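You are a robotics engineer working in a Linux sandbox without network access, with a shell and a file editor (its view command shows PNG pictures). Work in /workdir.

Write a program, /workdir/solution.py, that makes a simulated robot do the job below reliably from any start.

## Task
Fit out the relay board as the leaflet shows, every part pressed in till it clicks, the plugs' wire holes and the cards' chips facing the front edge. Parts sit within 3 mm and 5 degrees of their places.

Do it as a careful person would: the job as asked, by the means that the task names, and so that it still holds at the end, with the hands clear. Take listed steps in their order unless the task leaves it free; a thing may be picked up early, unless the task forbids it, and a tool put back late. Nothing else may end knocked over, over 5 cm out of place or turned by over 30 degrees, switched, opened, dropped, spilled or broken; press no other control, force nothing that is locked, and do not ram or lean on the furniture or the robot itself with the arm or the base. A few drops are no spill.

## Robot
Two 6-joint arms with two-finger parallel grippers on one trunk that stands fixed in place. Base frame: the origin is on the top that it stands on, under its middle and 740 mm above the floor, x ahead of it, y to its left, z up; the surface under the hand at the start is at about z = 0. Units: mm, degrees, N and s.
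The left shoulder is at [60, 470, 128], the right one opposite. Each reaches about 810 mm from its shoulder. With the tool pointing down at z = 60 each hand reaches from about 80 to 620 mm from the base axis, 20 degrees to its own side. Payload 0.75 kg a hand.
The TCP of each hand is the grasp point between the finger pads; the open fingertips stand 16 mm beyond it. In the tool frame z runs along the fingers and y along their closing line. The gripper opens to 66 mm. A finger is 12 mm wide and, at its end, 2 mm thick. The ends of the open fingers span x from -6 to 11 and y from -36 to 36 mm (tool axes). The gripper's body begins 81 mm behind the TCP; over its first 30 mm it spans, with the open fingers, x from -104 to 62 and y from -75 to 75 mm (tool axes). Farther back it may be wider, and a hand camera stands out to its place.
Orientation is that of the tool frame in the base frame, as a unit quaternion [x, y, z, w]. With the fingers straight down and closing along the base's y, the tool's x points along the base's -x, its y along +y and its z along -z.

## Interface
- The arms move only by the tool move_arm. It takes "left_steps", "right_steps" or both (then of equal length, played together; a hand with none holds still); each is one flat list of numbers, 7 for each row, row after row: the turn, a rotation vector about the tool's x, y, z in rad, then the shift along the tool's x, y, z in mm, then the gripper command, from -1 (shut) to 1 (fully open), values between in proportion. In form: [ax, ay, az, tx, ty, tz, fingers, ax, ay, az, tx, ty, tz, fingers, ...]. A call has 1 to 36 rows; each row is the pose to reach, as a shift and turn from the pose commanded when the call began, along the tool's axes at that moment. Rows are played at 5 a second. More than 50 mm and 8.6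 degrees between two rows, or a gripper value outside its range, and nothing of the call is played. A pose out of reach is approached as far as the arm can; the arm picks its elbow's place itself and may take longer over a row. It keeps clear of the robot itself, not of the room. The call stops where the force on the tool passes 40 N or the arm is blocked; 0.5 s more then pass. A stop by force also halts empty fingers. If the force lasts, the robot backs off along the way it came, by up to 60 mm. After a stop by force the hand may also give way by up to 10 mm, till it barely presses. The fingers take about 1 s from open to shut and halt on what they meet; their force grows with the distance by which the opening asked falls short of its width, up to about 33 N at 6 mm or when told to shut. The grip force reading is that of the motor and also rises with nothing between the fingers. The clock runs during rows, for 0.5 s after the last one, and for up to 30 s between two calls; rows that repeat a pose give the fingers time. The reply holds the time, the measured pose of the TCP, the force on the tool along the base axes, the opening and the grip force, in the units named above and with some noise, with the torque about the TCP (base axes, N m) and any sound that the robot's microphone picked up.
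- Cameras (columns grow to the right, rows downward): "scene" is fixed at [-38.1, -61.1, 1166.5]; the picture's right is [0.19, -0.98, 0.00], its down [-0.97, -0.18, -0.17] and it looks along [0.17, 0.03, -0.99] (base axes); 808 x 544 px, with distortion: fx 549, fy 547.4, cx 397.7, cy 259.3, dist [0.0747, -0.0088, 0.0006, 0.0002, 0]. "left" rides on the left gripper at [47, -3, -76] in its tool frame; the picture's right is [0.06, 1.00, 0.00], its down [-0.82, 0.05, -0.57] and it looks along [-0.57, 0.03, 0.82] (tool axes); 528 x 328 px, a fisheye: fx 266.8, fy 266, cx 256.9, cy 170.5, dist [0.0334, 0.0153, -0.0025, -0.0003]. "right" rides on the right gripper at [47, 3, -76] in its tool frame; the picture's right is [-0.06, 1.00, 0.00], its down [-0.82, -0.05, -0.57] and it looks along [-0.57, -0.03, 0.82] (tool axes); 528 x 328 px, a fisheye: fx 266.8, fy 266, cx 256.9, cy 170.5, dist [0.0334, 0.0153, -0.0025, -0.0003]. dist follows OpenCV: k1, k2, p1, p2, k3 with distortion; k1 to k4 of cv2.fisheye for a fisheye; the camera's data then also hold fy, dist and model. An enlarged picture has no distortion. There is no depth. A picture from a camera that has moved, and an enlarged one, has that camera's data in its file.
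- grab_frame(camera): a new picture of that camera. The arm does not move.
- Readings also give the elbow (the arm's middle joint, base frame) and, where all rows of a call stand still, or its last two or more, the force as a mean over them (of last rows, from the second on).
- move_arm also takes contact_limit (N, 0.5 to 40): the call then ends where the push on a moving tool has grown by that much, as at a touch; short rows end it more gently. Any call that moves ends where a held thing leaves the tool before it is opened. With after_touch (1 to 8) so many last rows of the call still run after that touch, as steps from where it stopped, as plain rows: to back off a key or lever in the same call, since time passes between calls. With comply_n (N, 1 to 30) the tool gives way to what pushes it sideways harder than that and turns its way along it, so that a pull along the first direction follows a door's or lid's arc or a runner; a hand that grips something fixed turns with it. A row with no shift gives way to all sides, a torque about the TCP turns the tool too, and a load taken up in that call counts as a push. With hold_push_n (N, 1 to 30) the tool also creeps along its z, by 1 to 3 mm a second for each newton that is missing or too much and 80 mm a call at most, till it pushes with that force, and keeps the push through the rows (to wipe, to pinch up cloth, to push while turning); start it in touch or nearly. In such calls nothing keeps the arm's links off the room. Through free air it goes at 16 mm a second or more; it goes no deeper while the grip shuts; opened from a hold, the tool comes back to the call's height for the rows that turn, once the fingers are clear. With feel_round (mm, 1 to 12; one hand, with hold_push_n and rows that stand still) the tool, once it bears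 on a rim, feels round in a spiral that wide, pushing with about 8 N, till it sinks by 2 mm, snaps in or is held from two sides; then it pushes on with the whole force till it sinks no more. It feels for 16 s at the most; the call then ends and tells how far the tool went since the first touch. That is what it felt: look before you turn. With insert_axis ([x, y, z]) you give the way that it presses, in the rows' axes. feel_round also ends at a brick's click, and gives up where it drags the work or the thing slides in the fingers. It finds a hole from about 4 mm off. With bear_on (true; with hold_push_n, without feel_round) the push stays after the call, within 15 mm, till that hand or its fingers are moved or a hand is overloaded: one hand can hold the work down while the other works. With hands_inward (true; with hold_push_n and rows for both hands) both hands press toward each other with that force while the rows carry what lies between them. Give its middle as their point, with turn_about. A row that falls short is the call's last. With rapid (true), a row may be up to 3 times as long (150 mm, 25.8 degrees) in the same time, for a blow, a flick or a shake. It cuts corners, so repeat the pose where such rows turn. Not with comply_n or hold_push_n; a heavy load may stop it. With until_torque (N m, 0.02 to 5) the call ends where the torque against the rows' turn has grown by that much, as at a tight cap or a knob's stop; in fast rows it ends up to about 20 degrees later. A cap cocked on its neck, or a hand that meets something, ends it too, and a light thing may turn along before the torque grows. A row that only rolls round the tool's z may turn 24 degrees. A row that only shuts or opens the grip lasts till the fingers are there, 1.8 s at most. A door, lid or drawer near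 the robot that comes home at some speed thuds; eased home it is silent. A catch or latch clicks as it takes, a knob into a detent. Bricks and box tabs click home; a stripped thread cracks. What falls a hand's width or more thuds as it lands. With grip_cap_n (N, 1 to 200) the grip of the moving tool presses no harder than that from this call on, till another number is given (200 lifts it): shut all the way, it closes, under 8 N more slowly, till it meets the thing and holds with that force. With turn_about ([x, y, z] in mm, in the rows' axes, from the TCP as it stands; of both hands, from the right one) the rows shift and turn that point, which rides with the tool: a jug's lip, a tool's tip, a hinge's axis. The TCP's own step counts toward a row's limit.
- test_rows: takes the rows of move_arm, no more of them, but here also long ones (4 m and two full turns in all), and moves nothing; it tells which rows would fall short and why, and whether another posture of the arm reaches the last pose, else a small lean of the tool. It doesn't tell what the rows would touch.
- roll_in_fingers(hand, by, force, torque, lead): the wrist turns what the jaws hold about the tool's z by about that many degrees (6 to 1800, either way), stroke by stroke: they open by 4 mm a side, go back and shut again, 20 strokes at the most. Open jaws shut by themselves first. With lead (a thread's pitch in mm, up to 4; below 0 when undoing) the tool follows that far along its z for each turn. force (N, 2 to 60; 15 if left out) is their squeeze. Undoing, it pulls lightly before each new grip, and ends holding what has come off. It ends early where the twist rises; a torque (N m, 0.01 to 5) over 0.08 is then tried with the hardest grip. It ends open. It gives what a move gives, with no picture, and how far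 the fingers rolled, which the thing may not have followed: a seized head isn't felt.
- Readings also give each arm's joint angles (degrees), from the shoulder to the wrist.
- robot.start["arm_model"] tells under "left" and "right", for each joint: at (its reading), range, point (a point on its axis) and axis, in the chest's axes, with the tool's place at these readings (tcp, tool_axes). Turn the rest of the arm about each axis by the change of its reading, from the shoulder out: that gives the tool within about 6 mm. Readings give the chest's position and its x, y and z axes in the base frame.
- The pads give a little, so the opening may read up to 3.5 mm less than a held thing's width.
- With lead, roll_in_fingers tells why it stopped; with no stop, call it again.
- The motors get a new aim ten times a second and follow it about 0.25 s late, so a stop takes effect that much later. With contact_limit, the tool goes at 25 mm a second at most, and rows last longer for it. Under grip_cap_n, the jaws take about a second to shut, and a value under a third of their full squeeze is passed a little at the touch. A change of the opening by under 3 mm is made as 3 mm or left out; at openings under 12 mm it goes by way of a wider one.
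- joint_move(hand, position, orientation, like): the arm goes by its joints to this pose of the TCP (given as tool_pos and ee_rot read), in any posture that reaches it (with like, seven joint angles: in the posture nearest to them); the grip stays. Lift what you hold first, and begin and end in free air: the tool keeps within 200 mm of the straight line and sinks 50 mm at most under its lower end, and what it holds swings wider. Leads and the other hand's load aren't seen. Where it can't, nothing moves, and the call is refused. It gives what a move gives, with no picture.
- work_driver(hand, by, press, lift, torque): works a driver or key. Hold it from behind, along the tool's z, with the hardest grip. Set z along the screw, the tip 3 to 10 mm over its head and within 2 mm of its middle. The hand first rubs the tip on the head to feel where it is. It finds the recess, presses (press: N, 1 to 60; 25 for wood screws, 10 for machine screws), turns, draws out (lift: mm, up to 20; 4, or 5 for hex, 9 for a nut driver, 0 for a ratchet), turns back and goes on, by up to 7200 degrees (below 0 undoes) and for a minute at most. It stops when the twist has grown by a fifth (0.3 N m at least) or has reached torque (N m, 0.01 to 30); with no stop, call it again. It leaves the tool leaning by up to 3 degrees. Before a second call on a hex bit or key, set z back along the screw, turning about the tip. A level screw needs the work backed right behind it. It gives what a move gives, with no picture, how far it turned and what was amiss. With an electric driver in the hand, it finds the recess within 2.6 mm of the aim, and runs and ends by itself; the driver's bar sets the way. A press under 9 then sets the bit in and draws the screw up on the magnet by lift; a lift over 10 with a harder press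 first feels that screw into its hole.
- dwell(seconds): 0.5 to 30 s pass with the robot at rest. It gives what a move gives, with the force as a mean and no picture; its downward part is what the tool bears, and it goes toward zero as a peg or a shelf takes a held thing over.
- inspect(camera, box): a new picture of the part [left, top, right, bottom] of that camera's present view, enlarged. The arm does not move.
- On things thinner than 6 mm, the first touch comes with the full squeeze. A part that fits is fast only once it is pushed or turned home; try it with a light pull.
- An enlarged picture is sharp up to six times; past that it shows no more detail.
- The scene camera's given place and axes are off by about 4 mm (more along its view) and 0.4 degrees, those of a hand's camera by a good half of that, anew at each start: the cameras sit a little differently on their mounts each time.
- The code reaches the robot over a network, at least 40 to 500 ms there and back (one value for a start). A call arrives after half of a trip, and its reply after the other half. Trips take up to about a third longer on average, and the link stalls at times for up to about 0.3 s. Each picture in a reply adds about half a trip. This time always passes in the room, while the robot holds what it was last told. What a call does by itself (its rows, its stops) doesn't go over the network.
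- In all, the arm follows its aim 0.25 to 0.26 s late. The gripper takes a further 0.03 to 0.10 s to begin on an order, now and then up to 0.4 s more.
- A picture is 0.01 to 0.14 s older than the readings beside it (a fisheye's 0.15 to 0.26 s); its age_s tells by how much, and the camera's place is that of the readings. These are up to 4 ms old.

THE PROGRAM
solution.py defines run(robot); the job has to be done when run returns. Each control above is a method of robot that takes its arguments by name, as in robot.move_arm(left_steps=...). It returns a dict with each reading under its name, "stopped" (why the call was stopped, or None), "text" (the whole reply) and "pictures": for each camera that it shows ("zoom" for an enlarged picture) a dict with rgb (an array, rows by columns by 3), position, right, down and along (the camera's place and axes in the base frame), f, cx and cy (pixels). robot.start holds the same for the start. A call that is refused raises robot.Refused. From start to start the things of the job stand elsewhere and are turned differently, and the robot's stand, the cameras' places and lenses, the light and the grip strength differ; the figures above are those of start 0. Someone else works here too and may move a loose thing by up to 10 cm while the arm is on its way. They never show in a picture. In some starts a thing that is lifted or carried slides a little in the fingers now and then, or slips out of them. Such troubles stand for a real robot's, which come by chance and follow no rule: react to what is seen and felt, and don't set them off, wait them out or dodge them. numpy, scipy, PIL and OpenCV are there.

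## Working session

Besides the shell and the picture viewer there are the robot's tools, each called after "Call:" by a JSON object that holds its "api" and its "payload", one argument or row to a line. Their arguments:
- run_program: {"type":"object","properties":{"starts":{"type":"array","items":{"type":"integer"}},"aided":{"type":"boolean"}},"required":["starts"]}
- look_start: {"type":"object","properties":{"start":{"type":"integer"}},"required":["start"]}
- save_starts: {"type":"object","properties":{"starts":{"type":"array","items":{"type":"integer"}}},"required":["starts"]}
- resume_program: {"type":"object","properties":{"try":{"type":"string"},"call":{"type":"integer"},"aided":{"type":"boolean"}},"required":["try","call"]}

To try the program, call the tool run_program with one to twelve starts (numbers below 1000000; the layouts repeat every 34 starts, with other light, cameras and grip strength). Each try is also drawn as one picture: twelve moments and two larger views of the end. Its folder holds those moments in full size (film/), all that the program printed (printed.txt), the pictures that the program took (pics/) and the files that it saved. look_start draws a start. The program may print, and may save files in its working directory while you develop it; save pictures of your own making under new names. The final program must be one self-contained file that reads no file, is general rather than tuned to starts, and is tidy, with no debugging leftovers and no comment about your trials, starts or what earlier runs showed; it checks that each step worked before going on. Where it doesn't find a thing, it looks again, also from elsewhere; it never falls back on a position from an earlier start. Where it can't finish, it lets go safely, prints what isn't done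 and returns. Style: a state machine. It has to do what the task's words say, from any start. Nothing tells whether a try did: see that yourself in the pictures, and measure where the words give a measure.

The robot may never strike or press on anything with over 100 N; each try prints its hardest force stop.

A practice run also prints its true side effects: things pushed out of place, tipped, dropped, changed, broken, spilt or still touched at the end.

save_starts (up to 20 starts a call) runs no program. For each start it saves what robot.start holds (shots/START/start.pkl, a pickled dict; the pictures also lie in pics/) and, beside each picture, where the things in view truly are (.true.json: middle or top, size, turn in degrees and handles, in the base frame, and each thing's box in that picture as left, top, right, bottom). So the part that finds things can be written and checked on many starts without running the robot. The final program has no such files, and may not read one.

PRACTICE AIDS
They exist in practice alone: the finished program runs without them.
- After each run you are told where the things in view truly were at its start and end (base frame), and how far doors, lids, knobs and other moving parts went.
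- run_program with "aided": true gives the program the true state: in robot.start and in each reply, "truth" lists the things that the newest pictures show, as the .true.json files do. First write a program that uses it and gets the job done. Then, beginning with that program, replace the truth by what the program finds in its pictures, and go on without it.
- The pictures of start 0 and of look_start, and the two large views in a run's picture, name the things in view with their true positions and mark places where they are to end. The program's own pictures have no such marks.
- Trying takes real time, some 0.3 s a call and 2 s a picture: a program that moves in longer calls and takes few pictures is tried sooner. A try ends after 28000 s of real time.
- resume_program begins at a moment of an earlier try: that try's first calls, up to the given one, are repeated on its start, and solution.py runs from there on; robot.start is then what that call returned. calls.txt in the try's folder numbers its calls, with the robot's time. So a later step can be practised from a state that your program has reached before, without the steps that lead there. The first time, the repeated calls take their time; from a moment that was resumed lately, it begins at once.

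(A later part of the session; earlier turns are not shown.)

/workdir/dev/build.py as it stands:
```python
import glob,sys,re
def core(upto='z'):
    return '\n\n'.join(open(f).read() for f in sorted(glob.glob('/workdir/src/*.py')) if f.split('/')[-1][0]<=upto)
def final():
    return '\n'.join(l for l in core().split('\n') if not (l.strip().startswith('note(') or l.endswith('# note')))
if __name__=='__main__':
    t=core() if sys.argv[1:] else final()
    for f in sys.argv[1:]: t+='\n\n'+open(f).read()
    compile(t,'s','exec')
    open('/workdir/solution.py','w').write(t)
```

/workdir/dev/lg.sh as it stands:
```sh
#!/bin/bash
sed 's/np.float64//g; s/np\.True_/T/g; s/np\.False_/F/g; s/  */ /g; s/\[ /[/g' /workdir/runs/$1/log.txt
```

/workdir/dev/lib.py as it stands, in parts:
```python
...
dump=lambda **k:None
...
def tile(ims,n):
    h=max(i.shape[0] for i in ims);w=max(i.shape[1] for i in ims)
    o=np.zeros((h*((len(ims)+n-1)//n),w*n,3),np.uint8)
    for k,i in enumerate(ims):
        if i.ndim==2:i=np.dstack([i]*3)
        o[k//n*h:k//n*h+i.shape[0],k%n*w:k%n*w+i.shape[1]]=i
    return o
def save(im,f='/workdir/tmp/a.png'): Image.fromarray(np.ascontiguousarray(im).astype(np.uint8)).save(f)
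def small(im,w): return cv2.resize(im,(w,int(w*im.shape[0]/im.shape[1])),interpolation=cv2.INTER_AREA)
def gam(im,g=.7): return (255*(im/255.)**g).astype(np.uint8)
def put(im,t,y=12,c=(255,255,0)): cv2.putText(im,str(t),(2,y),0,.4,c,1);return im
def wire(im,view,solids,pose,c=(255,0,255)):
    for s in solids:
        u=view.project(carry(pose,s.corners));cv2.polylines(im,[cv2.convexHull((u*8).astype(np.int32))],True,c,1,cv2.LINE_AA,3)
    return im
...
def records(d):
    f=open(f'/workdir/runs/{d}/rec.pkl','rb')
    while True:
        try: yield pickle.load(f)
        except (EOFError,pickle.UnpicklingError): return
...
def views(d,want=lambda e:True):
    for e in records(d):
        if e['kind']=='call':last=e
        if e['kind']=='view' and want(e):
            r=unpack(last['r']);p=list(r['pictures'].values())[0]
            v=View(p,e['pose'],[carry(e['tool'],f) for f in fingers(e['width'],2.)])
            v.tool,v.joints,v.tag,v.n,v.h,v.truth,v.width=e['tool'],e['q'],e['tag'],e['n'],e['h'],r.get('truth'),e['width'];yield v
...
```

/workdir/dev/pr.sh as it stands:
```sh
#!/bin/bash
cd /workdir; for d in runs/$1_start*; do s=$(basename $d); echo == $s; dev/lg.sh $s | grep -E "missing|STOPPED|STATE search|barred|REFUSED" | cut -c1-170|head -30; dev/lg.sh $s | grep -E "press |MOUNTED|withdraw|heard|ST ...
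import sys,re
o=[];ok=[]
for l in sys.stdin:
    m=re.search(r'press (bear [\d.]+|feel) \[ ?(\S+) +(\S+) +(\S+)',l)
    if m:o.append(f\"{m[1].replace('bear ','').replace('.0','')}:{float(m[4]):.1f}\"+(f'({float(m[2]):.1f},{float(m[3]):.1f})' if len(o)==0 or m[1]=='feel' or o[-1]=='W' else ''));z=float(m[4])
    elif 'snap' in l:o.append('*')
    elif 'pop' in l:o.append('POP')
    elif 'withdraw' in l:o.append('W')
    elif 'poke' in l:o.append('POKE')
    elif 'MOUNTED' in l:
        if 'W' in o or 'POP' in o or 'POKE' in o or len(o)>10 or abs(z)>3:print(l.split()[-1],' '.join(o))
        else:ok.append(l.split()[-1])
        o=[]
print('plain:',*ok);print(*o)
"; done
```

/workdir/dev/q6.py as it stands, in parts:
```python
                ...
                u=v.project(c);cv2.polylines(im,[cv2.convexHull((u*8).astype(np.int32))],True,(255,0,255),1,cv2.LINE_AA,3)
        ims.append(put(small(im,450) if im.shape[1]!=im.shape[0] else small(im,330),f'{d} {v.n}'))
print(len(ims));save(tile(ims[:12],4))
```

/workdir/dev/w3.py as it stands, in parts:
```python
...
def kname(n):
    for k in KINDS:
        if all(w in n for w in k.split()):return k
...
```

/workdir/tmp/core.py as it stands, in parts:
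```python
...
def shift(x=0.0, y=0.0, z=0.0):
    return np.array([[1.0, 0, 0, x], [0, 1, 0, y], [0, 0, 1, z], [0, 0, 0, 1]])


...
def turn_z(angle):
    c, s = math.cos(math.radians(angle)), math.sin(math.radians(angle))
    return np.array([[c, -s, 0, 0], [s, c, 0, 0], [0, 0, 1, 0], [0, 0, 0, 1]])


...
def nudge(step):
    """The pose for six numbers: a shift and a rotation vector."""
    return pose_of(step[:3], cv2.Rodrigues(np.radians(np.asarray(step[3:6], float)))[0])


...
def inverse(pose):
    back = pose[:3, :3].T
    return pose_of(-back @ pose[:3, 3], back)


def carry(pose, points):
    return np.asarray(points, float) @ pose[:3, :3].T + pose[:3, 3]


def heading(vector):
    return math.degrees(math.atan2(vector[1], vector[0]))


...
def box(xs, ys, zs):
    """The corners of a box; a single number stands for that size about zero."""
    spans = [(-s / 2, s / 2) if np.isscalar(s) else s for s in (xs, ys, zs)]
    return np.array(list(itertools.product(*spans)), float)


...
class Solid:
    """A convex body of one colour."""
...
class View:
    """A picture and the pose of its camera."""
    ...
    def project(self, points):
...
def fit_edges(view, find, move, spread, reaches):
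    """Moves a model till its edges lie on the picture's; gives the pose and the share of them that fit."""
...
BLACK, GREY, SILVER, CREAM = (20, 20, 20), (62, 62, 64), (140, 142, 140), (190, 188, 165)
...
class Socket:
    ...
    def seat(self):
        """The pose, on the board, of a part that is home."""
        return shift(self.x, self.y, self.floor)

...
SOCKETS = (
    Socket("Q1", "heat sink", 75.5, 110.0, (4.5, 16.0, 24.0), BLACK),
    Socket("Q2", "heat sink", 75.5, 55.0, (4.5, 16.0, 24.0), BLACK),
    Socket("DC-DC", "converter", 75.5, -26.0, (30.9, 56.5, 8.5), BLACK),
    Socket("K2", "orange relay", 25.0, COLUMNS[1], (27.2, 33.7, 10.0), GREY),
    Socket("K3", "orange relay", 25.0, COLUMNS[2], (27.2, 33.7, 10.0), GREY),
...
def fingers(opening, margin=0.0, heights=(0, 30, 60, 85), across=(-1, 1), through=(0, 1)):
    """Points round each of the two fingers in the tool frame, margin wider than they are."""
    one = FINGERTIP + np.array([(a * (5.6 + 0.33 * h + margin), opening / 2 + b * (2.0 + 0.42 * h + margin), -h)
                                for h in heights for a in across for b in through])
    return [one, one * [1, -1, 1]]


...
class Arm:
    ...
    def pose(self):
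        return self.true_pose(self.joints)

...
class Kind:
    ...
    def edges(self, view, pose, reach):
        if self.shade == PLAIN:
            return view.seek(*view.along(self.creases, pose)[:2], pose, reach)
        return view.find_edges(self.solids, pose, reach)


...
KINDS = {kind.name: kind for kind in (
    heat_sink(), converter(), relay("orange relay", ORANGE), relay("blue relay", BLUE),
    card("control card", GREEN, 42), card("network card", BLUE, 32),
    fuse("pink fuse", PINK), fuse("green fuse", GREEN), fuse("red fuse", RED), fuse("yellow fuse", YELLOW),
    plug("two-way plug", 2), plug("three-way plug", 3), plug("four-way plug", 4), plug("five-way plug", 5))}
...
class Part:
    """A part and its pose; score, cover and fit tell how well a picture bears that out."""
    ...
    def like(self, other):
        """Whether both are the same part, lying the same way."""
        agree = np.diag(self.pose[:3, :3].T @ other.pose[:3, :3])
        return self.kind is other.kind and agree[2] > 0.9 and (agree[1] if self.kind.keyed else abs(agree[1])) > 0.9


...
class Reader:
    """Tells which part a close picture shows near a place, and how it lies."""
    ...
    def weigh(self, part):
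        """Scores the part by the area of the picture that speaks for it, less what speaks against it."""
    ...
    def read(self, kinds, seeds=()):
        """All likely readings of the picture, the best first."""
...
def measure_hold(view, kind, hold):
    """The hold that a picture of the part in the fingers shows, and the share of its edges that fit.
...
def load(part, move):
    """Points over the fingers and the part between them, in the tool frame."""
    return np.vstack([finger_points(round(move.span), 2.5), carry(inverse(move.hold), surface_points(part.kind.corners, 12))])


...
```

Call:
{"api": "run_program", "payload": {
  "starts": [122,130,135,111,113,127]
}}

```text
start 122: the program ran to its end; ended at 1650 s after 1046 calls; force stops 0; side effects: none; picture: runs/017_start122/film.png
truly, at the start (base frame, mm): blue relay middle [281.0, 225.0, 11.0], turned -139.0 degrees; orange relay middle [262.0, 313.0, 11.0], turned 93.0 degrees; orange relay middle [354.0, 442.0, 11.0], turned 83.0 degrees; blue relay middle [212.0, 444.0, 11.0], turned 84.0 degrees; pink fuse middle [455.0, 154.0, 7.0], turned -91.0 degrees; green fuse middle [427.0, 314.0, 7.0], turned 16.0 degrees; red fuse middle [232.0, 381.0, 7.0], turned -149.0 degrees; yellow fuse middle [312.0, 360.0, 7.0], turned -108.0 degrees; three-way terminal plug middle [181.0, -284.0, 13.0], turned -90.0 degrees; five-way terminal plug middle [302.0, -456.0, 9.0], turned -151.0 degrees; two-way terminal plug middle [117.0, -136.0, 13.0], turned -67.0 degrees; four-way terminal plug middle [244.0, -378.0, 9.0], turned 142.0 degrees; green control card middle [285.0, -228.0, 23.0], turned -99.0 degrees; blue network card middle [397.0, -302.0, 23.0], turned -47.0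 degrees; silver converter middle [336.0, -294.0, 10.0], turned 73.0 degrees; heat sink middle [179.0, 274.0, 12.0], turned 88.0 degrees
truly, at the end (base frame, mm): blue relay middle [332.0, 116.0, 43.0], turned 90.0 degrees; orange relay middle [332.0, 61.0, 43.0], turned 90.0 degrees; orange relay middle [332.0, 6.0, 43.0], turned 90.0 degrees; blue relay middle [332.0, -49.0, 43.0], turned -90.0 degrees; pink fuse middle [282.0, 116.0, 39.0], turned 90.0 degrees; green fuse middle [282.0, 61.0, 39.0], turned 90.0 degrees; red fuse middle [282.0, 6.0, 39.0], turned 90.0 degrees; yellow fuse middle [282.0, -49.0, 39.0], turned -90.0 degrees; three-way terminal plug middle [232.0, 117.0, 39.0], turned -89.0 degrees; five-way terminal plug middle [232.0, 61.0, 38.0], turned -90.0 degrees; two-way terminal plug middle [232.0, 6.0, 38.0], turned -90.0 degrees; four-way terminal plug middle [232.0, -49.0, 38.0], turned -90.0 degrees; green control card middle [363.0, -108.0, 49.0], turned -90.0 degrees; blue network card middle [288.0, -108.0, 49.0], turned -90.0 degrees; silver converter middle [383.0, -25.0, 35.0], turned 90.0 degrees; heat sink middle [383.0, 112.0, 41.0], turned 90.0 degrees
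All parts are in.
cpu 79 clock 1649.7 calls 1046

start 130: the program ran to its end; ended at 1611 s after 1046 calls; force stops 1, the hardest at 46 N; side effects: none; picture: runs/017_start130/film.png
truly, at the start (base frame, mm): blue relay middle [407.0, 222.0, 17.0], turned -91.0 degrees; orange relay middle [202.0, 214.0, 11.0], turned -111.0 degrees; orange relay middle [382.0, 274.0, 17.0], turned -93.0 degrees; blue relay middle [320.0, 443.0, 17.0], turned -100.0 degrees; pink fuse middle [315.0, 340.0, 7.0], turned 78.0 degrees; green fuse middle [348.0, 393.0, 7.0], turned -37.0 degrees; red fuse middle [315.0, 220.0, 7.0], turned -51.0 degrees; yellow fuse middle [465.0, 92.0, 7.0], turned -119.0 degrees; three-way terminal plug middle [206.0, -246.0, 13.0], turned -100.0 degrees; five-way terminal plug middle [238.0, -399.0, 9.0], turned -36.0 degrees; two-way terminal plug middle [217.0, -200.0, 8.0], turned -92.0 degrees; four-way terminal plug middle [98.0, -254.0, 13.0], turned -64.0 degrees; green control card middle [153.0, -211.0, 23.0], turned -119.0 degrees; blue network card middle [323.0, -216.0, 23.0], turned -69.0 degrees; silver converter middle [142.0, 58.0, 10.0], turned 52.0 degrees; heat sink middle [432.0, 364.0, 12.0], turned -21.0 degrees
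truly, at the end (base frame, mm): blue relay middle [332.0, 116.0, 43.0], turned -90.0 degrees; orange relay middle [332.0, 6.0, 43.0], turned 90.0 degrees; orange relay middle [332.0, 61.0, 43.0], turned 90.0 degrees; blue relay middle [332.0, -49.0, 43.0], turned -90.0 degrees; pink fuse middle [282.0, 116.0, 39.0], turned 90.0 degrees; green fuse middle [282.0, 61.0, 39.0], turned 90.0 degrees; red fuse middle [282.0, 6.0, 39.0], turned 90.0 degrees; yellow fuse middle [282.0, -49.0, 39.0], turned -90.0 degrees; three-way terminal plug middle [232.0, 116.0, 38.0], turned -89.0 degrees; five-way terminal plug middle [232.0, 61.0, 38.0], turned -90.0 degrees; two-way terminal plug middle [232.0, 6.0, 38.0], turned -90.0 degrees; four-way terminal plug middle [232.0, -49.0, 38.0], turned -90.0 degrees; green control card middle [363.0, -108.0, 49.0], turned 90.0 degrees; blue network card middle [288.0, -108.0, 49.0], turned -90.0 degrees; silver converter middle [383.0, -25.0, 35.0], turned 90.0 degrees; heat sink middle [383.0, 112.0, 41.0], turned 90.0 degrees
All parts are in.
cpu 85 clock 1611.1 calls 1046

start 135: the program ran to its end; ended at 2329 s after 1270 calls; force stops 0; side effects: none; picture: runs/017_start135/film.png
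truly, at the start (base frame, mm): blue relay middle [135.0, 277.0, 11.0], turned -96.0 degrees; orange relay middle [268.0, 266.0, 17.0], turned -78.0 degrees; orange relay middle [245.0, 397.0, 11.0], turned -74.0 degrees; blue relay middle [218.0, 478.0, 11.0], turned 143.0 degrees; pink fuse middle [369.0, 360.0, 7.0], turned 122.0 degrees; green fuse middle [107.0, 185.0, 7.0], turned 84.0 degrees; red fuse middle [102.0, 354.0, 7.0], turned -20.0 degrees; yellow fuse middle [446.0, 278.0, 7.0], turned -56.0 degrees; three-way terminal plug middle [121.0, -172.0, 9.0], turned -174.0 degrees; five-way terminal plug middle [53.0, -341.0, 13.0], turned -75.0 degrees; two-way terminal plug middle [70.0, -85.0, 13.0], turned -82.0 degrees; four-way terminal plug middle [78.0, -144.0, 13.0], turned -66.0 degrees; green control card middle [241.0, -194.0, 23.0], turned -119.0 degrees; blue network card middle [326.0, -299.0, 23.0], turned -101.0 degrees; silver converter middle [339.0, -206.0, 10.0], turned 109.0 degrees; heat sink middle [214.0, 259.0, 12.0], turned -163.0 degrees
truly, at the end (base frame, mm): blue relay middle [282.0, 166.0, 43.0], turned 90.0 degrees; orange relay middle [282.0, 111.0, 43.0], turned -90.0 degrees; orange relay middle [282.0, 56.0, 43.0], turned 90.0 degrees; blue relay middle [282.0, 1.0, 43.0], turned 90.0 degrees; pink fuse middle [232.0, 166.0, 39.0], turned 90.0 degrees; green fuse middle [232.0, 111.0, 39.0], turned 90.0 degrees; red fuse middle [232.0, 56.0, 39.0], turned 90.0 degrees; yellow fuse middle [232.0, 1.0, 39.0], turned 90.0 degrees; three-way terminal plug middle [182.0, 166.0, 38.0], turned -90.0 degrees; five-way terminal plug middle [182.0, 111.0, 38.0], turned -90.0 degrees; two-way terminal plug middle [182.0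, 56.0, 38.0], turned -90.0 degrees; four-way terminal plug middle [182.0, 1.0, 38.0], turned -90.0 degrees; green control card middle [313.0, -58.0, 49.0], turned -90.0 degrees; blue network card middle [238.0, -58.0, 49.0], turned -90.0 degrees; silver converter middle [333.0, 25.0, 35.0], turned 90.0 degrees; heat sink middle [333.0, 162.0, 41.0], turned 90.0 degrees
All parts are in.
cpu 89 clock 2329.2 calls 1270

start 111: the program ran to its end; ended at 1525 s after 1018 calls; force stops 0; side effects: none; picture: runs/017_start111/film.png
truly, at the start (base frame, mm): blue relay middle [344.0, 168.0, 11.0], turned 69.0 degrees; orange relay middle [283.0, 186.0, 17.0], turned -99.0 degrees; orange relay middle [293.0, 240.0, 11.0], turned -48.0 degrees; blue relay middle [158.0, 324.0, 17.0], turned -50.0 degrees; pink fuse middle [357.0, 368.0, 7.0], turned 3.0 degrees; green fuse middle [60.0, 65.0, 7.0], turned -60.0 degrees; red fuse middle [141.0, 97.0, 7.0], turned -148.0 degrees; yellow fuse middle [515.0, 251.0, 7.0], turned -14.0 degrees; three-way terminal plug middle [141.0, -204.0, 9.0], turned 73.0 degrees; five-way terminal plug middle [335.0, -451.0, 13.0], turned -133.0 degrees; two-way terminal plug middle [317.0, -274.0, 13.0], turned -102.0 degrees; four-way terminal plug middle [104.0, -319.0, 13.0], turned -96.0 degrees; green control card middle [280.0, -314.0, 23.0], turned -95.0 degrees; blue network card middle [381.0, -279.0, 23.0], turned -80.0 degrees; silver converter middle [156.0, -316.0, 10.0], turned -81.0 degrees; heat sink middle [432.0, 164.0, 12.0], turned 140.0 degrees
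truly, at the end (base frame, mm): blue relay middle [332.0, -99.0, 43.0], turned -90.0 degrees; orange relay middle [332.0, 11.0, 43.0], turned 90.0 degrees; orange relay middle [332.0, -44.0, 43.0], turned -90.0 degrees; blue relay middle [332.0, 66.0, 43.0], turned -90.0 degrees; pink fuse middle [282.0, 66.0, 39.0], turned 90.0 degrees; green fuse middle [282.0, 11.0, 39.0], turned 90.0 degrees; red fuse middle [282.0, -44.0, 39.0], turned -90.0 degrees; yellow fuse middle [282.0, -99.0, 39.0], turned 90.0 degrees; three-way terminal plug middle [232.0, 66.0, 38.0], turned -90.0 degrees; five-way terminal plug middle [232.0, 11.0, 38.0], turned -90.0 degrees; two-way terminal plug middle [232.0, -44.0, 38.0], turned -90.0 degrees; four-way terminal plug middle [232.0, -99.0, 38.0], turned -90.0 degrees; green control card middle [363.0, -158.0, 49.0], turned -90.0 degrees; blue network card middle [288.0, -158.0, 49.0], turned -90.0 degrees; silver converter middle [383.0, -75.0, 35.0], turned -90.0 degrees; heat sink middle [383.0, 2.0, 41.0], turned -90.0 degrees
All parts are in.
cpu 74 clock 1525.0 calls 1018

start 113: the program ran to its end; ended at 1537 s after 1032 calls; force stops 0; side effects: none; picture: runs/017_start113/film.png
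truly, at the start (base frame, mm): blue relay middle [305.0, 234.0, 17.0], turned -53.0 degrees; orange relay middle [281.0, 304.0, 17.0], turned -103.0 degrees; orange relay middle [141.0, 364.0, 17.0], turned -54.0 degrees; blue relay middle [227.0, 316.0, 11.0], turned -34.0 degrees; pink fuse middle [132.0, 232.0, 7.0], turned 72.0 degrees; green fuse middle [341.0, 364.0, 7.0], turned 13.0 degrees; red fuse middle [330.0, 299.0, 7.0], turned -68.0 degrees; yellow fuse middle [83.0, 10.0, 7.0], turned 175.0 degrees; three-way terminal plug middle [124.0, -227.0, 13.0], turned -98.0 degrees; five-way terminal plug middle [242.0, -532.0, 9.0], turned -128.0 degrees; two-way terminal plug middle [126.0, -181.0, 13.0], turned -65.0 degrees; four-way terminal plug middle [101.0, -283.0, 9.0], turned 68.0 degrees; green control card middle [203.0, -218.0, 23.0], turned -95.0 degrees; blue network card middle [351.0, -251.0, 5.0], turned -171.0 degrees; silver converter middle [47.0, -333.0, 10.0], turned -7.0 degrees; heat sink middle [80.0, 196.0, 12.0], turned -64.0 degrees
truly, at the end (base frame, mm): blue relay middle [282.0, 116.0, 43.0], turned -90.0 degrees; orange relay middle [282.0, 61.0, 43.0], turned 90.0 degrees; orange relay middle [282.0, 6.0, 43.0], turned 90.0 degrees; blue relay middle [282.0, -49.0, 43.0], turned 90.0 degrees; pink fuse middle [232.0, 116.0, 39.0], turned 90.0 degrees; green fuse middle [232.0, 61.0, 39.0], turned 90.0 degrees; red fuse middle [232.0, 6.0, 39.0], turned 90.0 degrees; yellow fuse middle [232.0, -49.0, 39.0], turned 90.0 degrees; three-way terminal plug middle [182.0, 116.0, 38.0], turned -89.0 degrees; five-way terminal plug middle [182.0, 61.0, 38.0], turned -90.0 degrees; two-way terminal plug middle [182.0, 6.0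, 38.0], turned -90.0 degrees; four-way terminal plug middle [182.0, -49.0, 38.0], turned -90.0 degrees; green control card middle [313.0, -108.0, 49.0], turned -90.0 degrees; blue network card middle [238.0, -108.0, 49.0], turned -90.0 degrees; silver converter middle [333.0, -25.0, 35.0], turned -90.0 degrees; heat sink middle [333.0, 112.0, 41.0], turned 90.0 degrees
All parts are in.
cpu 75 clock 1536.8 calls 1032

start 127: the program ran to its end; ended at 1684 s after 1148 calls; force stops 0; side effects: none; picture: runs/017_start127/film.png
truly, at the start (base frame, mm): blue relay middle [362.0, 300.0, 17.0], turned -94.0 degrees; orange relay middle [223.0, 312.0, 17.0], turned -94.0 degrees; orange relay middle [210.0, 406.0, 11.0], turned -114.0 degrees; blue relay middle [338.0, 527.0, 11.0], turned 70.0 degrees; pink fuse middle [269.0, 498.0, 7.0], turned -21.0 degrees; green fuse middle [271.0, -154.0, 7.0], turned 75.0 degrees; red fuse middle [289.0, 443.0, 7.0], turned 49.0 degrees; yellow fuse middle [159.0, 92.0, 7.0], turned -36.0 degrees; three-way terminal plug middle [260.0, -269.0, 13.0], turned -45.0 degrees; five-way terminal plug middle [112.0, -344.0, 13.0], turned -120.0 degrees; two-way terminal plug middle [244.0, -220.0, 8.0], turned -20.0 degrees; four-way terminal plug middle [94.0, -184.0, 13.0], turned -95.0 degrees; green control card middle [374.0, -208.0, 23.0], turned -113.0 degrees; blue network card middle [359.0, -288.0, 5.0], turned 1.0 degrees; silver converter middle [94.0, -239.0, 10.0], turned 178.0 degrees; heat sink middle [401.0, 423.0, 12.0], turned -99.0 degrees
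truly, at the end (base frame, mm): blue relay middle [332.0, 166.0, 43.0], turned 90.0 degrees; orange relay middle [332.0, 111.0, 43.0], turned 90.0 degrees; orange relay middle [332.0, 56.0, 43.0], turned 90.0 degrees; blue relay middle [332.0, 1.0, 43.0], turned 90.0 degrees; pink fuse middle [282.0, 166.0, 39.0], turned 90.0 degrees; green fuse middle [282.0, 111.0, 39.0], turned -89.0 degrees; red fuse middle [282.0, 56.0, 39.0], turned 90.0 degrees; yellow fuse middle [282.0, 1.0, 40.0], turned 90.0 degrees; three-way terminal plug middle [232.0, 166.0, 38.0], turned -90.0 degrees; five-way terminal plug middle [232.0, 111.0, 38.0], turned -90.0 degrees; two-way terminal plug middle [232.0, 56.0, 38.0], turned -90.0 degrees; four-way terminal plug middle [232.0, 1.0, 38.0], turned -90.0 degrees; green control card middle [363.0, -58.0, 49.0], turned -90.0 degrees; blue network card middle [288.0, -58.0, 49.0], turned -90.0 degrees; silver converter middle [383.0, 25.0, 35.0], turned -90.0 degrees; heat sink middle [383.0, 162.0, 41.0], turned 90.0 degrees
All parts are in.
cpu 85 clock 1683.9 calls 1148
```

```bash
cd /workdir; dev/pr.sh 017; dev/lg.sh 017_start130 | grep -E "control card|CONTROL" | cut -c1-230
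```

```text
== 017_start111
[257 332] missing []
X3 5:5.7(0.2,1.0) W 5:5.4(-0.1,0.7) 7:5.3 11:5.2 * 15:-0.4 16:-0.5 5:-0.5
plain: Q1 Q2 DC-DC K2 K3 K1 K4 CONTROL NETWORK F1 F2 F3 F4 X1 X2 X4

== 017_start113
[266 352] missing []
plain: Q1 Q2 DC-DC K2 K3 K1 K4 CONTROL NETWORK F1 F2 F3 F4 X1 X2 X3 X4

== 017_start122
[224 302] missing []
[241 325] STATE search
plain: Q1 Q2 DC-DC K2 K3 K1 K4 CONTROL NETWORK F1 F2 F3 F4 X1 X2 X3 X4

== 017_start127
[245 320] missing []
[766 1108] barred left [-29.12 -6.77 155.26 48.91 47.13 38.38] [260.28 502.11 6.55] [380. 400. 0.]
[772 1108] barred left [-31.88 -4.67 155.31 51.19 49.13 33.44] [260.28 502.11 6.55] [380. 460. 0.]
[778 1108] barred left [-40.01 4.05 154.75 57.17 57.69 -161.33] [260.28 502.11 6.55] [380. 480. 0.]
Q2 5:22.8(0.9,0.8) W 5:22.5(-0.3,0.1) feel:0.1(0.1,-4.2) 7:-0.3 * 11:-1.4 16:-1.6 5:-1.1
plain: Q1 DC-DC K2 K3 K1 K4 CONTROL NETWORK F1 F2 F3 F4 X1 X2 X3 X4

== 017_start130
[226 303] missing []
[308 416] barred left [-48.59 -24.1 157.26 0.27 47.13 44.56] [160.47 359.14 12. ] [254.86 308.26 12. ]
[314 416] barred left [-54.95 -18.58 153.55 6.24 51.96 34.25] [160.47 359.14 12. ] [104.65 232.68 12. ]
[320 416] barred left [-40.06 -18.88 153.81 -6.22 51.76 -32.59] [160.47 359.14 12. ] [87.36 208.63 12. ]
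[398 551] STOPPED <run_path>.Stopped: the fingers did not meet the part
[401 557] STATE search
[959 1444] STOPPED <run_path>.Stopped: stopped in row 1 (right hand): the force on the tool passed its limit at 46 N (the readings are from after the stop); the commanded
[962 1449] STATE search
K4 5:6.3(0.4,0.6) W 5:8.5(-1.7,2.3) feel:1.6(0.9,0.7) 7:1.4 11:1.4 * 15:0.7 16:0.7 5:0.7
X4 5:6.7(0.6,1.2) W 5:6.2(0.6,-0.5) * feel:0.1(0.6,-0.2) 16:0.0 5:0.4
plain: Q1 Q2 DC-DC K2 K3 K1 CONTROL NETWORK F1 F2 F3 F4 X1 X2 X3

== 017_start135
[258 430] missing []
[463 847] STOPPED <run_path>.Stopped: stopped in row 7 (right hand): the held thing left the tool; the commanded pose is now the measured one
[466 853] STATE search
[483 886] STOPPED <run_path>.Stopped: the fingers did not meet the part
[486 892] STATE search
[682 1264] barred left [-105.71 -6.24 154.44 47.73 50.61 39.7 ] [132.45 279.21 10.75] [280. 320. 0.]
[688 1264] barred left [-108.23 -4.15 154.47 49.92 52.55 35.1 ] [132.45 279.21 10.75] [240. 300. 0.]
[694 1264] barred left [-115.47 4.35 153.97 56.05 60.84 -158.79] [132.45 279.21 10.75] [220. 300. 0.]
[700 1264] barred left [-117.67 8.04 153.53 57.26 63.49 -163.1 ] [132.45 279.21 10.75] [240. 300. 0.]
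Q2 5:22.9(-1.1,0.4) W 5:23.1(0.9,-0.2) W 5:23.0(1.5,0.3) feel:0.3(0.6,-4.5) 7:0.2 * 11:-1.1 16:-1.1 5:-1.0
DC-DC 5:5.6(-0.6,0.3) W 5:5.2(1.3,1.7) W 5:2.2(0.2,0.4) 7:2.1 11:2.1 15:2.0 * 19:1.0 16:1.0 5:1.0
plain: Q1 K2 K3 K1 K4 CONTROL NETWORK F1 F2 F3 F4 X1 X2 X3 X4

[117 160] read [158.84 -211.95 11. ] 1.00 [('control card', 495, (0.88), (0.87)), ('control card', 495, (0.88), (0.87))]
[117 160] found control card [155.89 -211.95 23. ] [0. 0. 1.] -118.62459350811704
[578 838] PLAN CONTROL next_move control card right True 0.0 [155.89 -211.95 23. ] [364.76 -108.26 25.5 ] tilt [0, 0] 47.8
[586 849] read [155.89 -211.95 23. ] 1.00 [('control card', 446, (0.9), (0.87)), ('control card', 445, (0.9), (0.86))]
[586 849] found control card [155.76 -211.9 23. ] [0. 0. 1.] -118.6290183134191
[588 849] PLAN CONTROL next_move control card right True 0.0 [155.76 -211.9 23. ] [364.76 -108.26 25.5 ] tilt [0, 0] 47.8
[599 865] hold control card 1.00 [-0.02 -0.09 -1.45] [-0.14 -0.18 -0.05]
[602 872] hold control card 0.82 [0.12 -0.01 -0.18] [0.03 -0.09 -0.01]
[611 887] MOUNTED CONTROL
```

```bash
cd /workdir; dev/lg.sh 017_start130 | awk -F'[][ ]' '$2>=578 && $2<=600' | cut -c1-220; cat dev/z5.py; cd dev; python z5.py 017_start130 117 582 586 592 599
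```

```text
[578 838] PLAN CONTROL next_move control card right True 0.0 [155.89 -211.95 23. ] [364.76 -108.26 25.5 ] tilt [0, 0] 47.8
[578 838] STATE approach
[582 844] pre [(F, 698, (0.63), (0.87)), (F, 696, (0.66), (0.86)), (F, 654, (0.42), (0.84))] [-0.17 -0.69 0. ]
[586 849] read [155.89 -211.95 23. ] 1.00 [('control card', 446, (0.9), (0.87)), ('control card', 445, (0.9), (0.86))]
[586 849] found control card [155.76 -211.9 23. ] [0. 0. 1.] -118.6290183134191
[586 849] STATE choose
[588 849] PLAN CONTROL next_move control card right True 0.0 [155.76 -211.9 23. ] [364.76 -108.26 25.5 ] tilt [0, 0] 47.8
[588 849] STATE approach
[592 855] pre [(F, 709, (0.73), (0.87)), (F, 699, (0.67), (0.87)), (T, 655, (0.73), (0.83))] [-0.07 -0.38 0. ]
[592 855] STATE grasp
[594 860] at grasp [0.55 -0.98 -1.27] 3.5
[595 862] width 47.0 47.8 24.0
[599 865] hold control card 1.00 [-0.02 -0.09 -1.45] [-0.14 -0.18 -0.05]
[599 865] STATE insert
from lib import *
# usage: run n n n ... : shows pictures of these calls (nearest earlier picture)
d=sys.argv[1];N=list(map(int,sys.argv[2:]));ims=[];last=None
for e in records(d):
    if e['kind']=='call':
        if e['r'].get('pictures'):last=e
        if e['n'] in N:
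            p=list(unpack(last['r'])['pictures'].values())[0]['rgb'];ims.append(put(gam(small(p,400)),last['n']))
        if e['n']>max(N):break
save(tile(ims,4))
```

View /workdir/tmp/a.png

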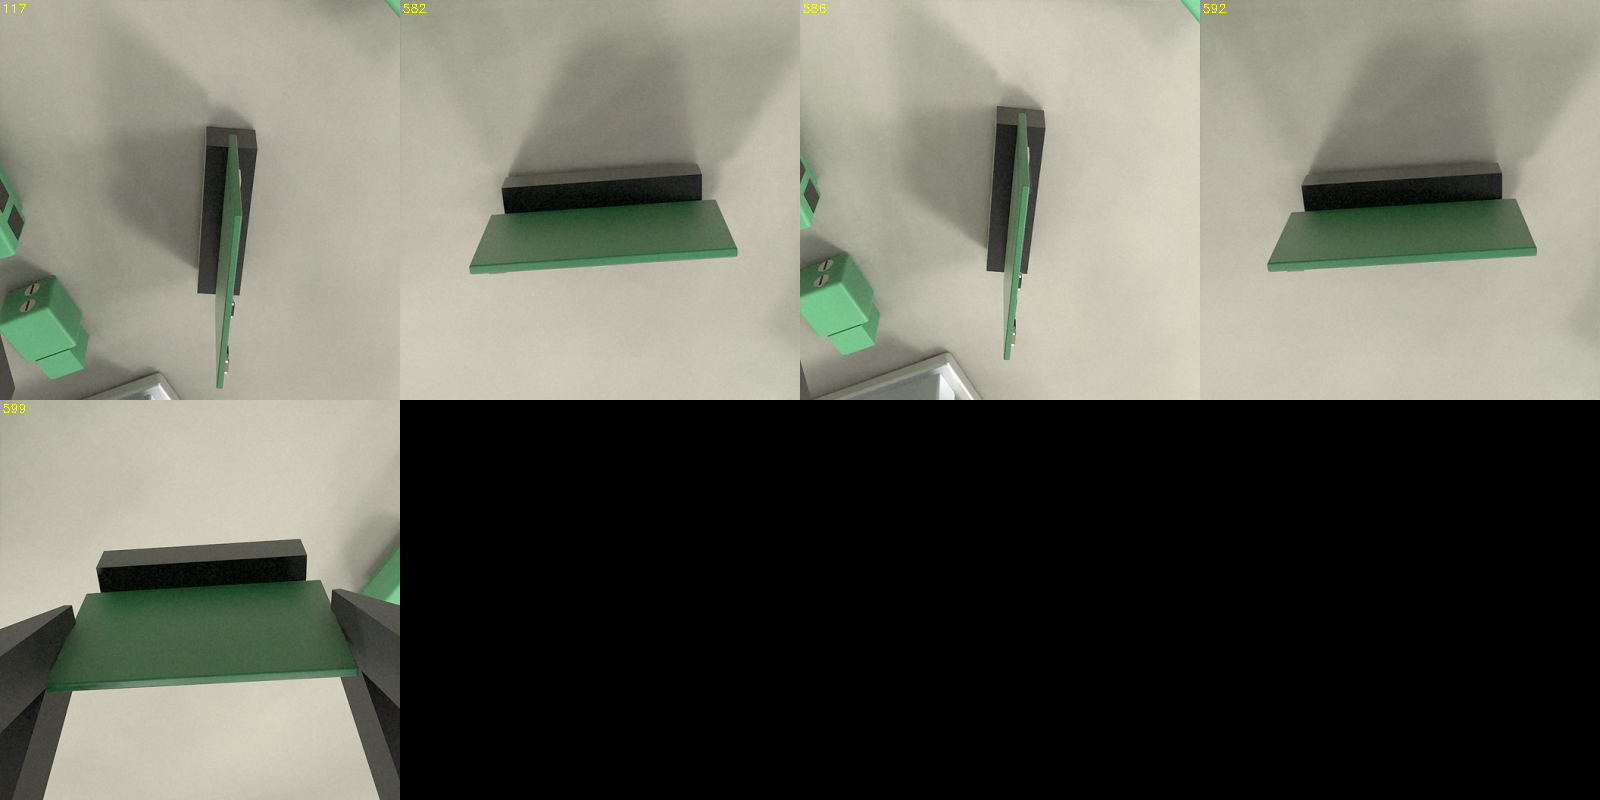

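```bash
cd /workdir/dev; sed -n 1,20p w3.py; cat > q16.py <<'E'
from w3 import *
# all close views of keyed parts still at their start places, with the true pose (turn from truth)
S=[]
for p in sorted(glob.glob('/workdir/runs/01[0-9]_start*')):
    d=os.path.basename(p);s=int(d.split('start')[1])
    T=[t for t in json.load(open(f'/workdir/shots/{s%34}/pics/000_scene.true.json'))['things'] if 'plug' in t['name'] or 'card' in t['name']]
    holds=[]
    for e in records(d):
        if e['kind']=='call':last=e
        if e['kind']=='view':
            pic=list(last['r']['pictures'].values())[0];lv=(pic,e)
            if pic.get('model')!='fisheye' and e['width']>60:
                v=View(dict(pic,rgb=np.zeros((4,4,3))),e['pose']);H=cv2.imdecode(pic['rgb'],1).shape[0]
                for t in T:
                    c=np.array(t['centre']);loc=carry(inverse(e['pose']),c)
                    if 0<loc[2]<260 and np.linalg.norm(v.project(c)-H/2)<H*.2: S.append(('free',d,pic,e,t))
        if e['kind']=='hold' and KINDS[e['name']].keyed: S.append(('hold',d,*lv,e))
pickle.dump(S,open('../tmp/keyed.pkl','wb'));print(collections.Counter(s[0] for s in S))
E
python q16.py
```

```text
from lib import *
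def kname(n):
    for k in KINDS:
        if all(w in n for w in k.split()):return k
def data(ss=(0,2,3,4,8,12,13,18,22,26,29,31),f=lambda n:True):
  for s in ss:
    for v in views(f'008_start{s}',lambda e:e['tag'] not in('cal','survey','around','press') and f(e['tag'])):
        P=v.on_level([264,264],12);T=[t for t in (v.truth or []) if t['name']==v.tag]
        if not T:continue
        t=min(T,key=lambda t:np.linalg.norm(P-t['centre']))
        if np.linalg.norm(P-t['centre'])<40: yield s,v,t
if __name__=='__main__':
  out=[];bad=[];t0=time.process_time();n=0
  for s,v,t in data():
    R=Reader(v,np.array(t['centre']));L=R.read(list(KINDS.values()));n+=1
    if not L: bad.append(put(small(v.rgb,150),f'{s} {v.n} none'));continue
    b=L[0];o=[p for p in L if not p.like(b)];m=b.score-(o[0].score if o else 0)
    tilt=math.degrees(math.acos(np.clip(b.pose[2,2],-1,1)));ok=b.kind.name==kname(t['name']) and abs(tilt-t['tilt'])<10 and abs(b.corners[:,2].max()-t['foot_top_z'][1])<1.6
    dy=(heading(b.pose[:3,1])-t['yaw']+180)%360-180
    out.append((s,v.n,v.tag,ok,b.kind.name,b.pose,b.score,m,b.fit,t,b.cover,dy))
Counter({'free': 518, 'hold': 426})
```

```bash
cd /workdir/dev; cat > q17.py <<'E'
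from w3 import *
S=pickle.load(open('../tmp/keyed.pkl','rb'))
def mkv(pic,e): return View(dict(pic,rgb=cv2.imdecode(pic['rgb'],1)),e['pose'],[carry(e['tool']@shift(z=1),f) for f in fingers(e['width']-1,1.)])
def twin(R,p):
    q=Part(p.kind,shift(*p.middle)@shift(*-carry(p.pose@turn_z(180),p.kind.middle))@p.pose@turn_z(180),fit=p.fit);R.weigh(q);return q
out=[]
mode=sys.argv[1]
for tag,d,pic,e,t in S:
    if tag!=mode:continue
    v=mkv(pic,e)
    if tag=='free':
        k=KINDS[kname(t['name'])];R=Reader(v,np.array(t['centre']));L=R.read([k])
        if not L:continue
        b=L[0];tilt=math.degrees(math.acos(np.clip(b.pose[2,2],-1,1)))
        dy=(heading(b.pose[:3,1])-t['yaw']+180)%360-180
        if abs(tilt-t['tilt'])>10 or np.linalg.norm(b.middle-t['centre'])>12 or 8<abs(dy)<172 or b.fit<.5:continue
        ok=abs(dy)>90;o=[p for p in L if not p.like(b)];m=b.score-(o[0].score if o else 0)
    else:
        k=KINDS[t['name']];v.tool=e['tool'];h,fit=measure_hold(v,k,t['hold']);b=Part(k,e['tool']@inverse(h),fit=fit);R=Reader(v,b.middle);R.weigh(b);ok=True;m=0;tilt=0
    eye=carry(inverse(b.pose),v.pose[:3,3])-k.middle;eye/=np.linalg.norm(eye)
    out.append((d,e['n'],k.name,ok,int(tilt),m,b.score-twin(R,b).score,eye,b.cover))
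pickle.dump(out,open(f'../tmp/keyed_{mode}.pkl','wb'))
E
python q17.py free & python q17.py hold; wait; python - <<'E'
import pickle,numpy as np
np.set_printoptions(precision=2,suppress=True,linewidth=200)
o=pickle.load(open('/workdir/tmp/keyed_free.pkl','rb'))
for card in (1,0):
  for up in (1,0):
    a=[x for x in o if ('card' in x[2])==card and (x[4]<10)==up]
    print('card' if card else 'plug','up' if up else 'lying',len(a),'ok',sum(x[3] for x in a),'twin margin pct',np.percentile([x[6] for x in a],[0,2,10,25,50,90]))
    for x in a:
        if up and (not x[3] or x[6]<20):print('   ',x[0],x[1],x[2],x[3],int(x[5]),int(x[6]),x[7],round(x[8],2))
o=pickle.load(open('/workdir/tmp/keyed_hold.pkl','rb'))
for card in (1,0):
    a=[x for x in o if ('card' in x[2])==card]
    print('hold',card,len(a),np.percentile([x[6] for x in a],[0,2,10,25,50,90]))
    for x in a:
        if x[6]<0:print('   ',x[0],x[1],x[2],int(x[6]),x[7],round(x[8],2))
E
```

```text
card up 74 ok 71 twin margin pct [  0.     6.06  45.03  85.44 103.12 171.33]
    012_start19 116 network card True 9 9 [-0.04 -0.53  0.85] 0.89
    012_start24 1183 network card True 0 0 [0.   0.02 1.  ] 0.89
    016_start126 566 network card False 3 3 [-0.02 -0.02  1.  ] 0.95
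    017_start130 117 control card False 30 30 [-0.07  0.55  0.84] 0.87
    017_start130 586 control card False 31 31 [-0.06  0.51  0.86] 0.87
card lying 195 ok 195 twin margin pct [119.5  161.86 170.68 186.01 235.85 256.45]
plug up 119 ok 119 twin margin pct [ 31.55  53.13  68.56  79.71 101.34 173.89]
plug lying 100 ok 72 twin margin pct [  7.47  10.64  31.13  85.47 137.01 193.23]
hold 1 150 [-146.8  -120.98   90.56  100.05  142.79  245.68]
    012_start19 1305 control card -30 [ 0.29 -0.    0.96] 0.56
    012_start19 1309 control card -146 [0.25 0.   0.97] 0.47
    012_start21 1292 control card -66 [0.34 0.03 0.94] 0.7
    012_start6 1159 control card -130 [0.28 0.02 0.96] 0.54
    017_start130 599 control card -120 [-0.42  0.04  0.9 ] 0.83
    017_start130 602 control card -121 [-0.42  0.04  0.91] 0.95
hold 0 276 [ -0.39   2.97  50.57  81.64 123.42 180.28]
    010_start10 286 two-way plug 0 [ 0.01 -0.98  0.21] 0.96
```

```bash
cd /workdir; for d in runs/01[67]_start*; do s=$(basename $d); echo == $s; dev/lg.sh $s | awk '/MOUNTED Q2/{exit} /PLAN Q.*True/{print $3,$4,$8,$(NF-2),$(NF-1),$NF} /press bear 5|press feel|since the first|feel/{print}' | sed 's/TEXT the .* tool went since the first touch:/went/; s/| stopped.*//' | cut -c1-150; done
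```

```text
== 016_start103
PLAN Q1 left [0, 0] 30.0
[402 541] press bear 5.0 [0.02 -0.61 22.02 -0.11 -0.07 0.2 ] [2.5, -2.7, 18.4] 29.1
[403 550] went [-1.1, 3.2, -22.9] 
[403 550] press feel [-0.2 2.23 -0.63 -0.81 -1.43 -0.11] [1.0, 0.3, 5.8] 29.1
[407 556] press bear 5.0 [-0.76 2.51 -1.37 -0.13 0.19 0. ] [0.6, -1.2, -1.8] 29.1
PLAN Q2 left [0, 0] 30.0
PLAN Q2 left [0, 0] 30.0
[478 654] press bear 5.0 [0.79 0.56 22.3 -0.19 -0.09 -0.13] [0.9, -1.1, 12.9] 29.1
[479 661] went [-0.3, -3.5, -22.8] 
[479 661] press feel [0.53 -2.71 -0.36 0.38 -0.1 -0.4 ] [3.8, -4.0, 4.1] 29.1
[483 666] press bear 5.0 [-0.08 -2.54 -1.31 0.03 0.02 -0.19] [-5.2, 6.4, -4.5] 29.1
== 016_start114
PLAN Q1 left [0, 0] 30.0
[376 502] press bear 5.0 [-0.37 2.16 14.99 0.01 -0.03 0.13] [2.3, -2.3, 5.0] 29.3
[383 512] press bear 5.0 [-0.04 1.72 -1.04 -0.07 -0.17 -0.01] [-3.6, 2.5, -8.8] 29.3
PLAN Q2 left [0, 0] 30.0
[448 608] press bear 5.0 [0.69 0.38 22.81 -0.03 0.12 0.06] [-3.0, 3.0, 15.0] 29.0
[449 615] went [-0.4, -3.8, -22.8] 
[449 615] press feel [-0.11 -3.39 -0.22 0.1 0.78 -0.51] [-1.8, 0.8, 3.2] 29.0
[454 622] press bear 5.0 [-0.04 -2.93 -1.13 -0.11 -0.12 0.19] [-1.7, 1.0, -3.8] 29.0
== 016_start126
PLAN Q1 right [8, 8] 30.0
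[298 400] press bear 5.0 [0.25 1.43 21.41 0.7 -0.47 0.17] [-5.8, -10.4, 0.1] 29.1
[299 417] went [-0.1, 0.2, -1.4] | heard: snap 
[299 417] press feel [-0.9 -0.53 -1.93 0.85 0.49 -1.55] [-6.0, -8.6, -3.8] 29.1
[301 420] press bear 5.0 [-0.81 -0.57 -2.38 0.13 -0.02 -0.78] [8.7, 15.2, 5.4] 29.1
PLAN Q2 left [24, 24] 30.0
[346 495] press bear 5.0 [3.69 -1.97 29.33 0.52 -0.47 -0.08] [-7.0, 15.2, -2.9] 29.1
[347 504] went [4.6, -3.7, -23.0] 
[347 504] press feel [-1.7 2.12 -0.3 1.41 0.13 -0.25] [-1.5, 3.3, 0.2] 29.1
[352 511] press bear 5.0 [-1.5 1.56 -1.42 0.15 -0.08 -0.13] [3.5, -7.1, 2.0] 29.1
== 017_start111
PLAN Q1 left [0, 0] 30.0
[332 445] press bear 5.0 [-0.13 1.11 12.02 0.4 0.08 -0.22] [2.2, -2.0, 3.1] 29.2
[339 455] press bear 5.0 [0.12 0.63 -1. 0.04 -0.24 -0.1 ] [-7.9, 8.8, -14.1] 29.2
PLAN Q2 left [0, 0] 30.0
[380 515] press bear 5.0 [-0.12 0.37 22.41 0.44 0.08 -0.02] [2.6, -3.2, 14.5] 29.2
[381 522] went [0.6, -4.8, -22.6] 
[381 522] press feel [-0.28 4.65 -0.08 -0.36 -0.49 -0.19] [5.2, -8.2, 5.0] 29.2
[385 528] press bear 5.0 [-0.45 4.44 -1.3 0. 0.2 0.21] [-12.5, 16.9, -2.6] 29.2
== 017_start113
PLAN Q1 left [0, 0] 30.0
[303 407] press bear 5.0 [-0.26 2.39 13.7 0.27 0.35 -0.16] [1.3, -2.4, 4.7] 29.2
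[309 415] press bear 5.0 [-0.04 1.82 -0.74 -0.06 0.22 -0.22] [3.3, -4.5, -2.3] 29.2
PLAN Q2 left [0, 0] 30.0
PLAN Q2 left [0, 0] 30.0
PLAN Q2 left [0, 0] 30.0
[408 552] press bear 5.0 [-0.47 -0.32 22.89 0.17 -0.07 -0.2 ] [3.1, -2.5, 15.4] 29.2
[409 559] went [1.0, -3.0, -22.8] 
[409 559] press feel [0.49 -3.05 0.31 0.3 0.03 0.09] [4.6, -7.0, 6.1] 29.2
[413 564] press bear 5.0 [0.24 -2.92 -0.98 -0.16 0.15 0.11] [-2.6, 2.2, -2.5] 29.2
== 017_start122
PLAN Q1 left [0, 0] 30.0
[306 422] press bear 5.0 [1.07 1.36 9.95 0.15 0.21 0.23] [-3.0, 2.7, 1.6] 28.9
[313 433] press bear 5.0 [1.51 0.84 -0.82 -0.01 -0.21 -0.01] [2.9, -3.0, -2.5] 28.9
PLAN Q2 left [0, 0] 30.0
[353 492] press bear 5.0 [1.5 -0.06 22.53 -0.12 -0.09 -0.06] [-5.8, 7.7, 10.1] 29.2
[354 502] went [-0.4, -4.8, -22.9] 
[354 502] press feel [0.9 -4.48 -0.18 0.56 0.47 -0.3 ] [6.1, -7.6, 6.5] 29.2
[358 508] press bear 5.0 [1.04 -4.13 -1.53 -0.18 -0.3 -0.06] [8.1, -9.5, 4.1] 29.2
== 017_start127
PLAN Q1 left [0, 0] 30.0
PLAN Q1 left [0, 0] 30.0
[341 463] press bear 5.0 [-0.08 0.92 14.18 0.1 0.09 -0.07] [-1.8, 1.5, 3.4] 29.2
[349 474] press bear 5.0 [-0.2 0.74 -0.67 0.09 0.09 0.15] [1.4, -0.4, -7.3] 29.2
PLAN Q2 left [0, 0] 30.0
[411 565] press bear 5.0 [0.94 0.78 22.79 0.06 -0.2 -0.1 ] [-4.1, 1.8, 12.8] 29.2
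[412 582] went [-0.7, 1.0, -0.5]
[420 592] press bear 5.0 [-0.28 0.06 22.47 0.05 -0.21 -0.1 ] [1.2, -1.4, 16.5] 29.2
[421 599] went [0.6, -4.5, -22.8] 
[421 599] press feel [0.06 -4.17 0.09 0.37 0.15 -0.34] [-2.1, 1.7, 1.6] 29.2
[425 605] press bear 5.0 [0.08 -3.88 -1.1 -0.2 0.02 -0.01] [-4.3, 3.6, -1.9] 29.2
== 017_start130
PLAN Q1 left [0, 0] 30.0
[292 401] press bear 5.0 [-0.01 1.14 12.8 0.01 -0.05 -0.03] [3.3, -2.3, 4.3] 29.3
[299 412] press bear 5.0 [0.71 0.51 -0.73 0.12 -0.17 -0.13] [-4.7, 3.3, -13.3] 29.3
PLAN Q2 left [0, 0] 30.0
[379 515] press bear 5.0 [-1.15 -0.87 23.11 -0.38 -0.23 -0.14] [-0.4, 1.1, 11.3] 29.3
[380 522] went [1.6, -4.0, -22.7] 
[380 522] press feel [0.15 -4.45 0.29 0.2 0.22 -0.36] [2.1, -3.9, 4.5] 29.3
[384 528] press bear 5.0 [0.02 -4.62 -1.2 -0.26 0.11 -0.13] [1.3, 0.2, -0.9] 29.3
== 017_start135
PLAN Q1 left [0, 0] 30.0
PLAN Q1 left [0, 0] 30.0
[330 560] press bear 5.0 [0.4 0.34 16.63 -0.54 -0.07 -0.04] [2.2, -3.3, 5.2] 29.2
[337 572] press bear 5.0 [0.66 -0.15 -0.18 -0.32 -0.06 0.03] [5.9, -5.8, -1.3] 29.2
PLAN Q2 left [0, 0] 30.0
PLAN Q2 left [0, 0] 30.0
[424 731] press bear 5.0 [-1.1 0.41 22.91 -0.44 -0.3 -0.1 ] [0.9, -1.2, 16.9] 29.2
[425 748] went [-0.3, 1.0, -0.1]
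[433 761] press bear 5.0 [0.94 -0.22 23.12 0.02 0.06 0.2 ] [-4.7, 6.8, 10.9] 29.2
[434 778] went [-0.8, -1.3, 0.0]
[442 791] press bear 5.0 [1.46 0.35 22.97 -0.24 -0.22 0.11] [-0.6, 2.1, 11.8] 29.2
[443 809] went [-1.0, -5.8, -22.7] 
[443 809] press feel [0.55 -4.5 0.29 1.47 -0.09 0.87] [-2.2, 1.5, 3.3] 29.2
[447 816] press bear 5.0 [0.46 -4.69 -1.03 -0.03 -0.21 0.06] [1.3, -2.5, 0.8] 29.2
```

```bash
cd /workdir/dev; cat > q15.py <<'E'
from lib import *
ims=[]
for p in sorted(glob.glob(f'/workdir/runs/{sys.argv[1]}_start*')):
    d=os.path.basename(p)
    B=next(e for e in records(d) if e['kind']=='board')['board']
    for v in views(d,lambda e:e['tag']=='end'):
        im=gam(v.rgb.copy(),.55);o=[]
        for s in SOCKETS[:2]:
            k=KINDS['heat sink'];seat=B@s.seat()
            pose,fit=fit_edges(v,lambda pose,reach:k.edges(v,pose,reach),lambda x:seat@nudge(np.r_[x[0],x[1],0,0,0,x[2]]),(4,4,3),(16,10,5,3))
            o.append(carry(inverse(B),pose[:3,3])[:2].round(1).tolist()+[round(float(fit),2)])
            wire(im,v,[Solid(box(24,30,(34,34)),BLACK)],seat)
        print(d,o)
        ims.append(put(small(im,480),f'{d} {v.n}'))
save(tile(ims,3))
E
python q15.py 017
```

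```text
Traceback (most recent call last):
  File "/workdir/dev/q15.py", line 15, in <module>
    save(tile(ims,3))
         ~~~~^^^^^^^
  File "/workdir/dev/lib.py", line 12, in tile
    h=max(i.shape[0] for i in ims);w=max(i.shape[1] for i in ims)
ValueError: max() iterable argument is empty
```

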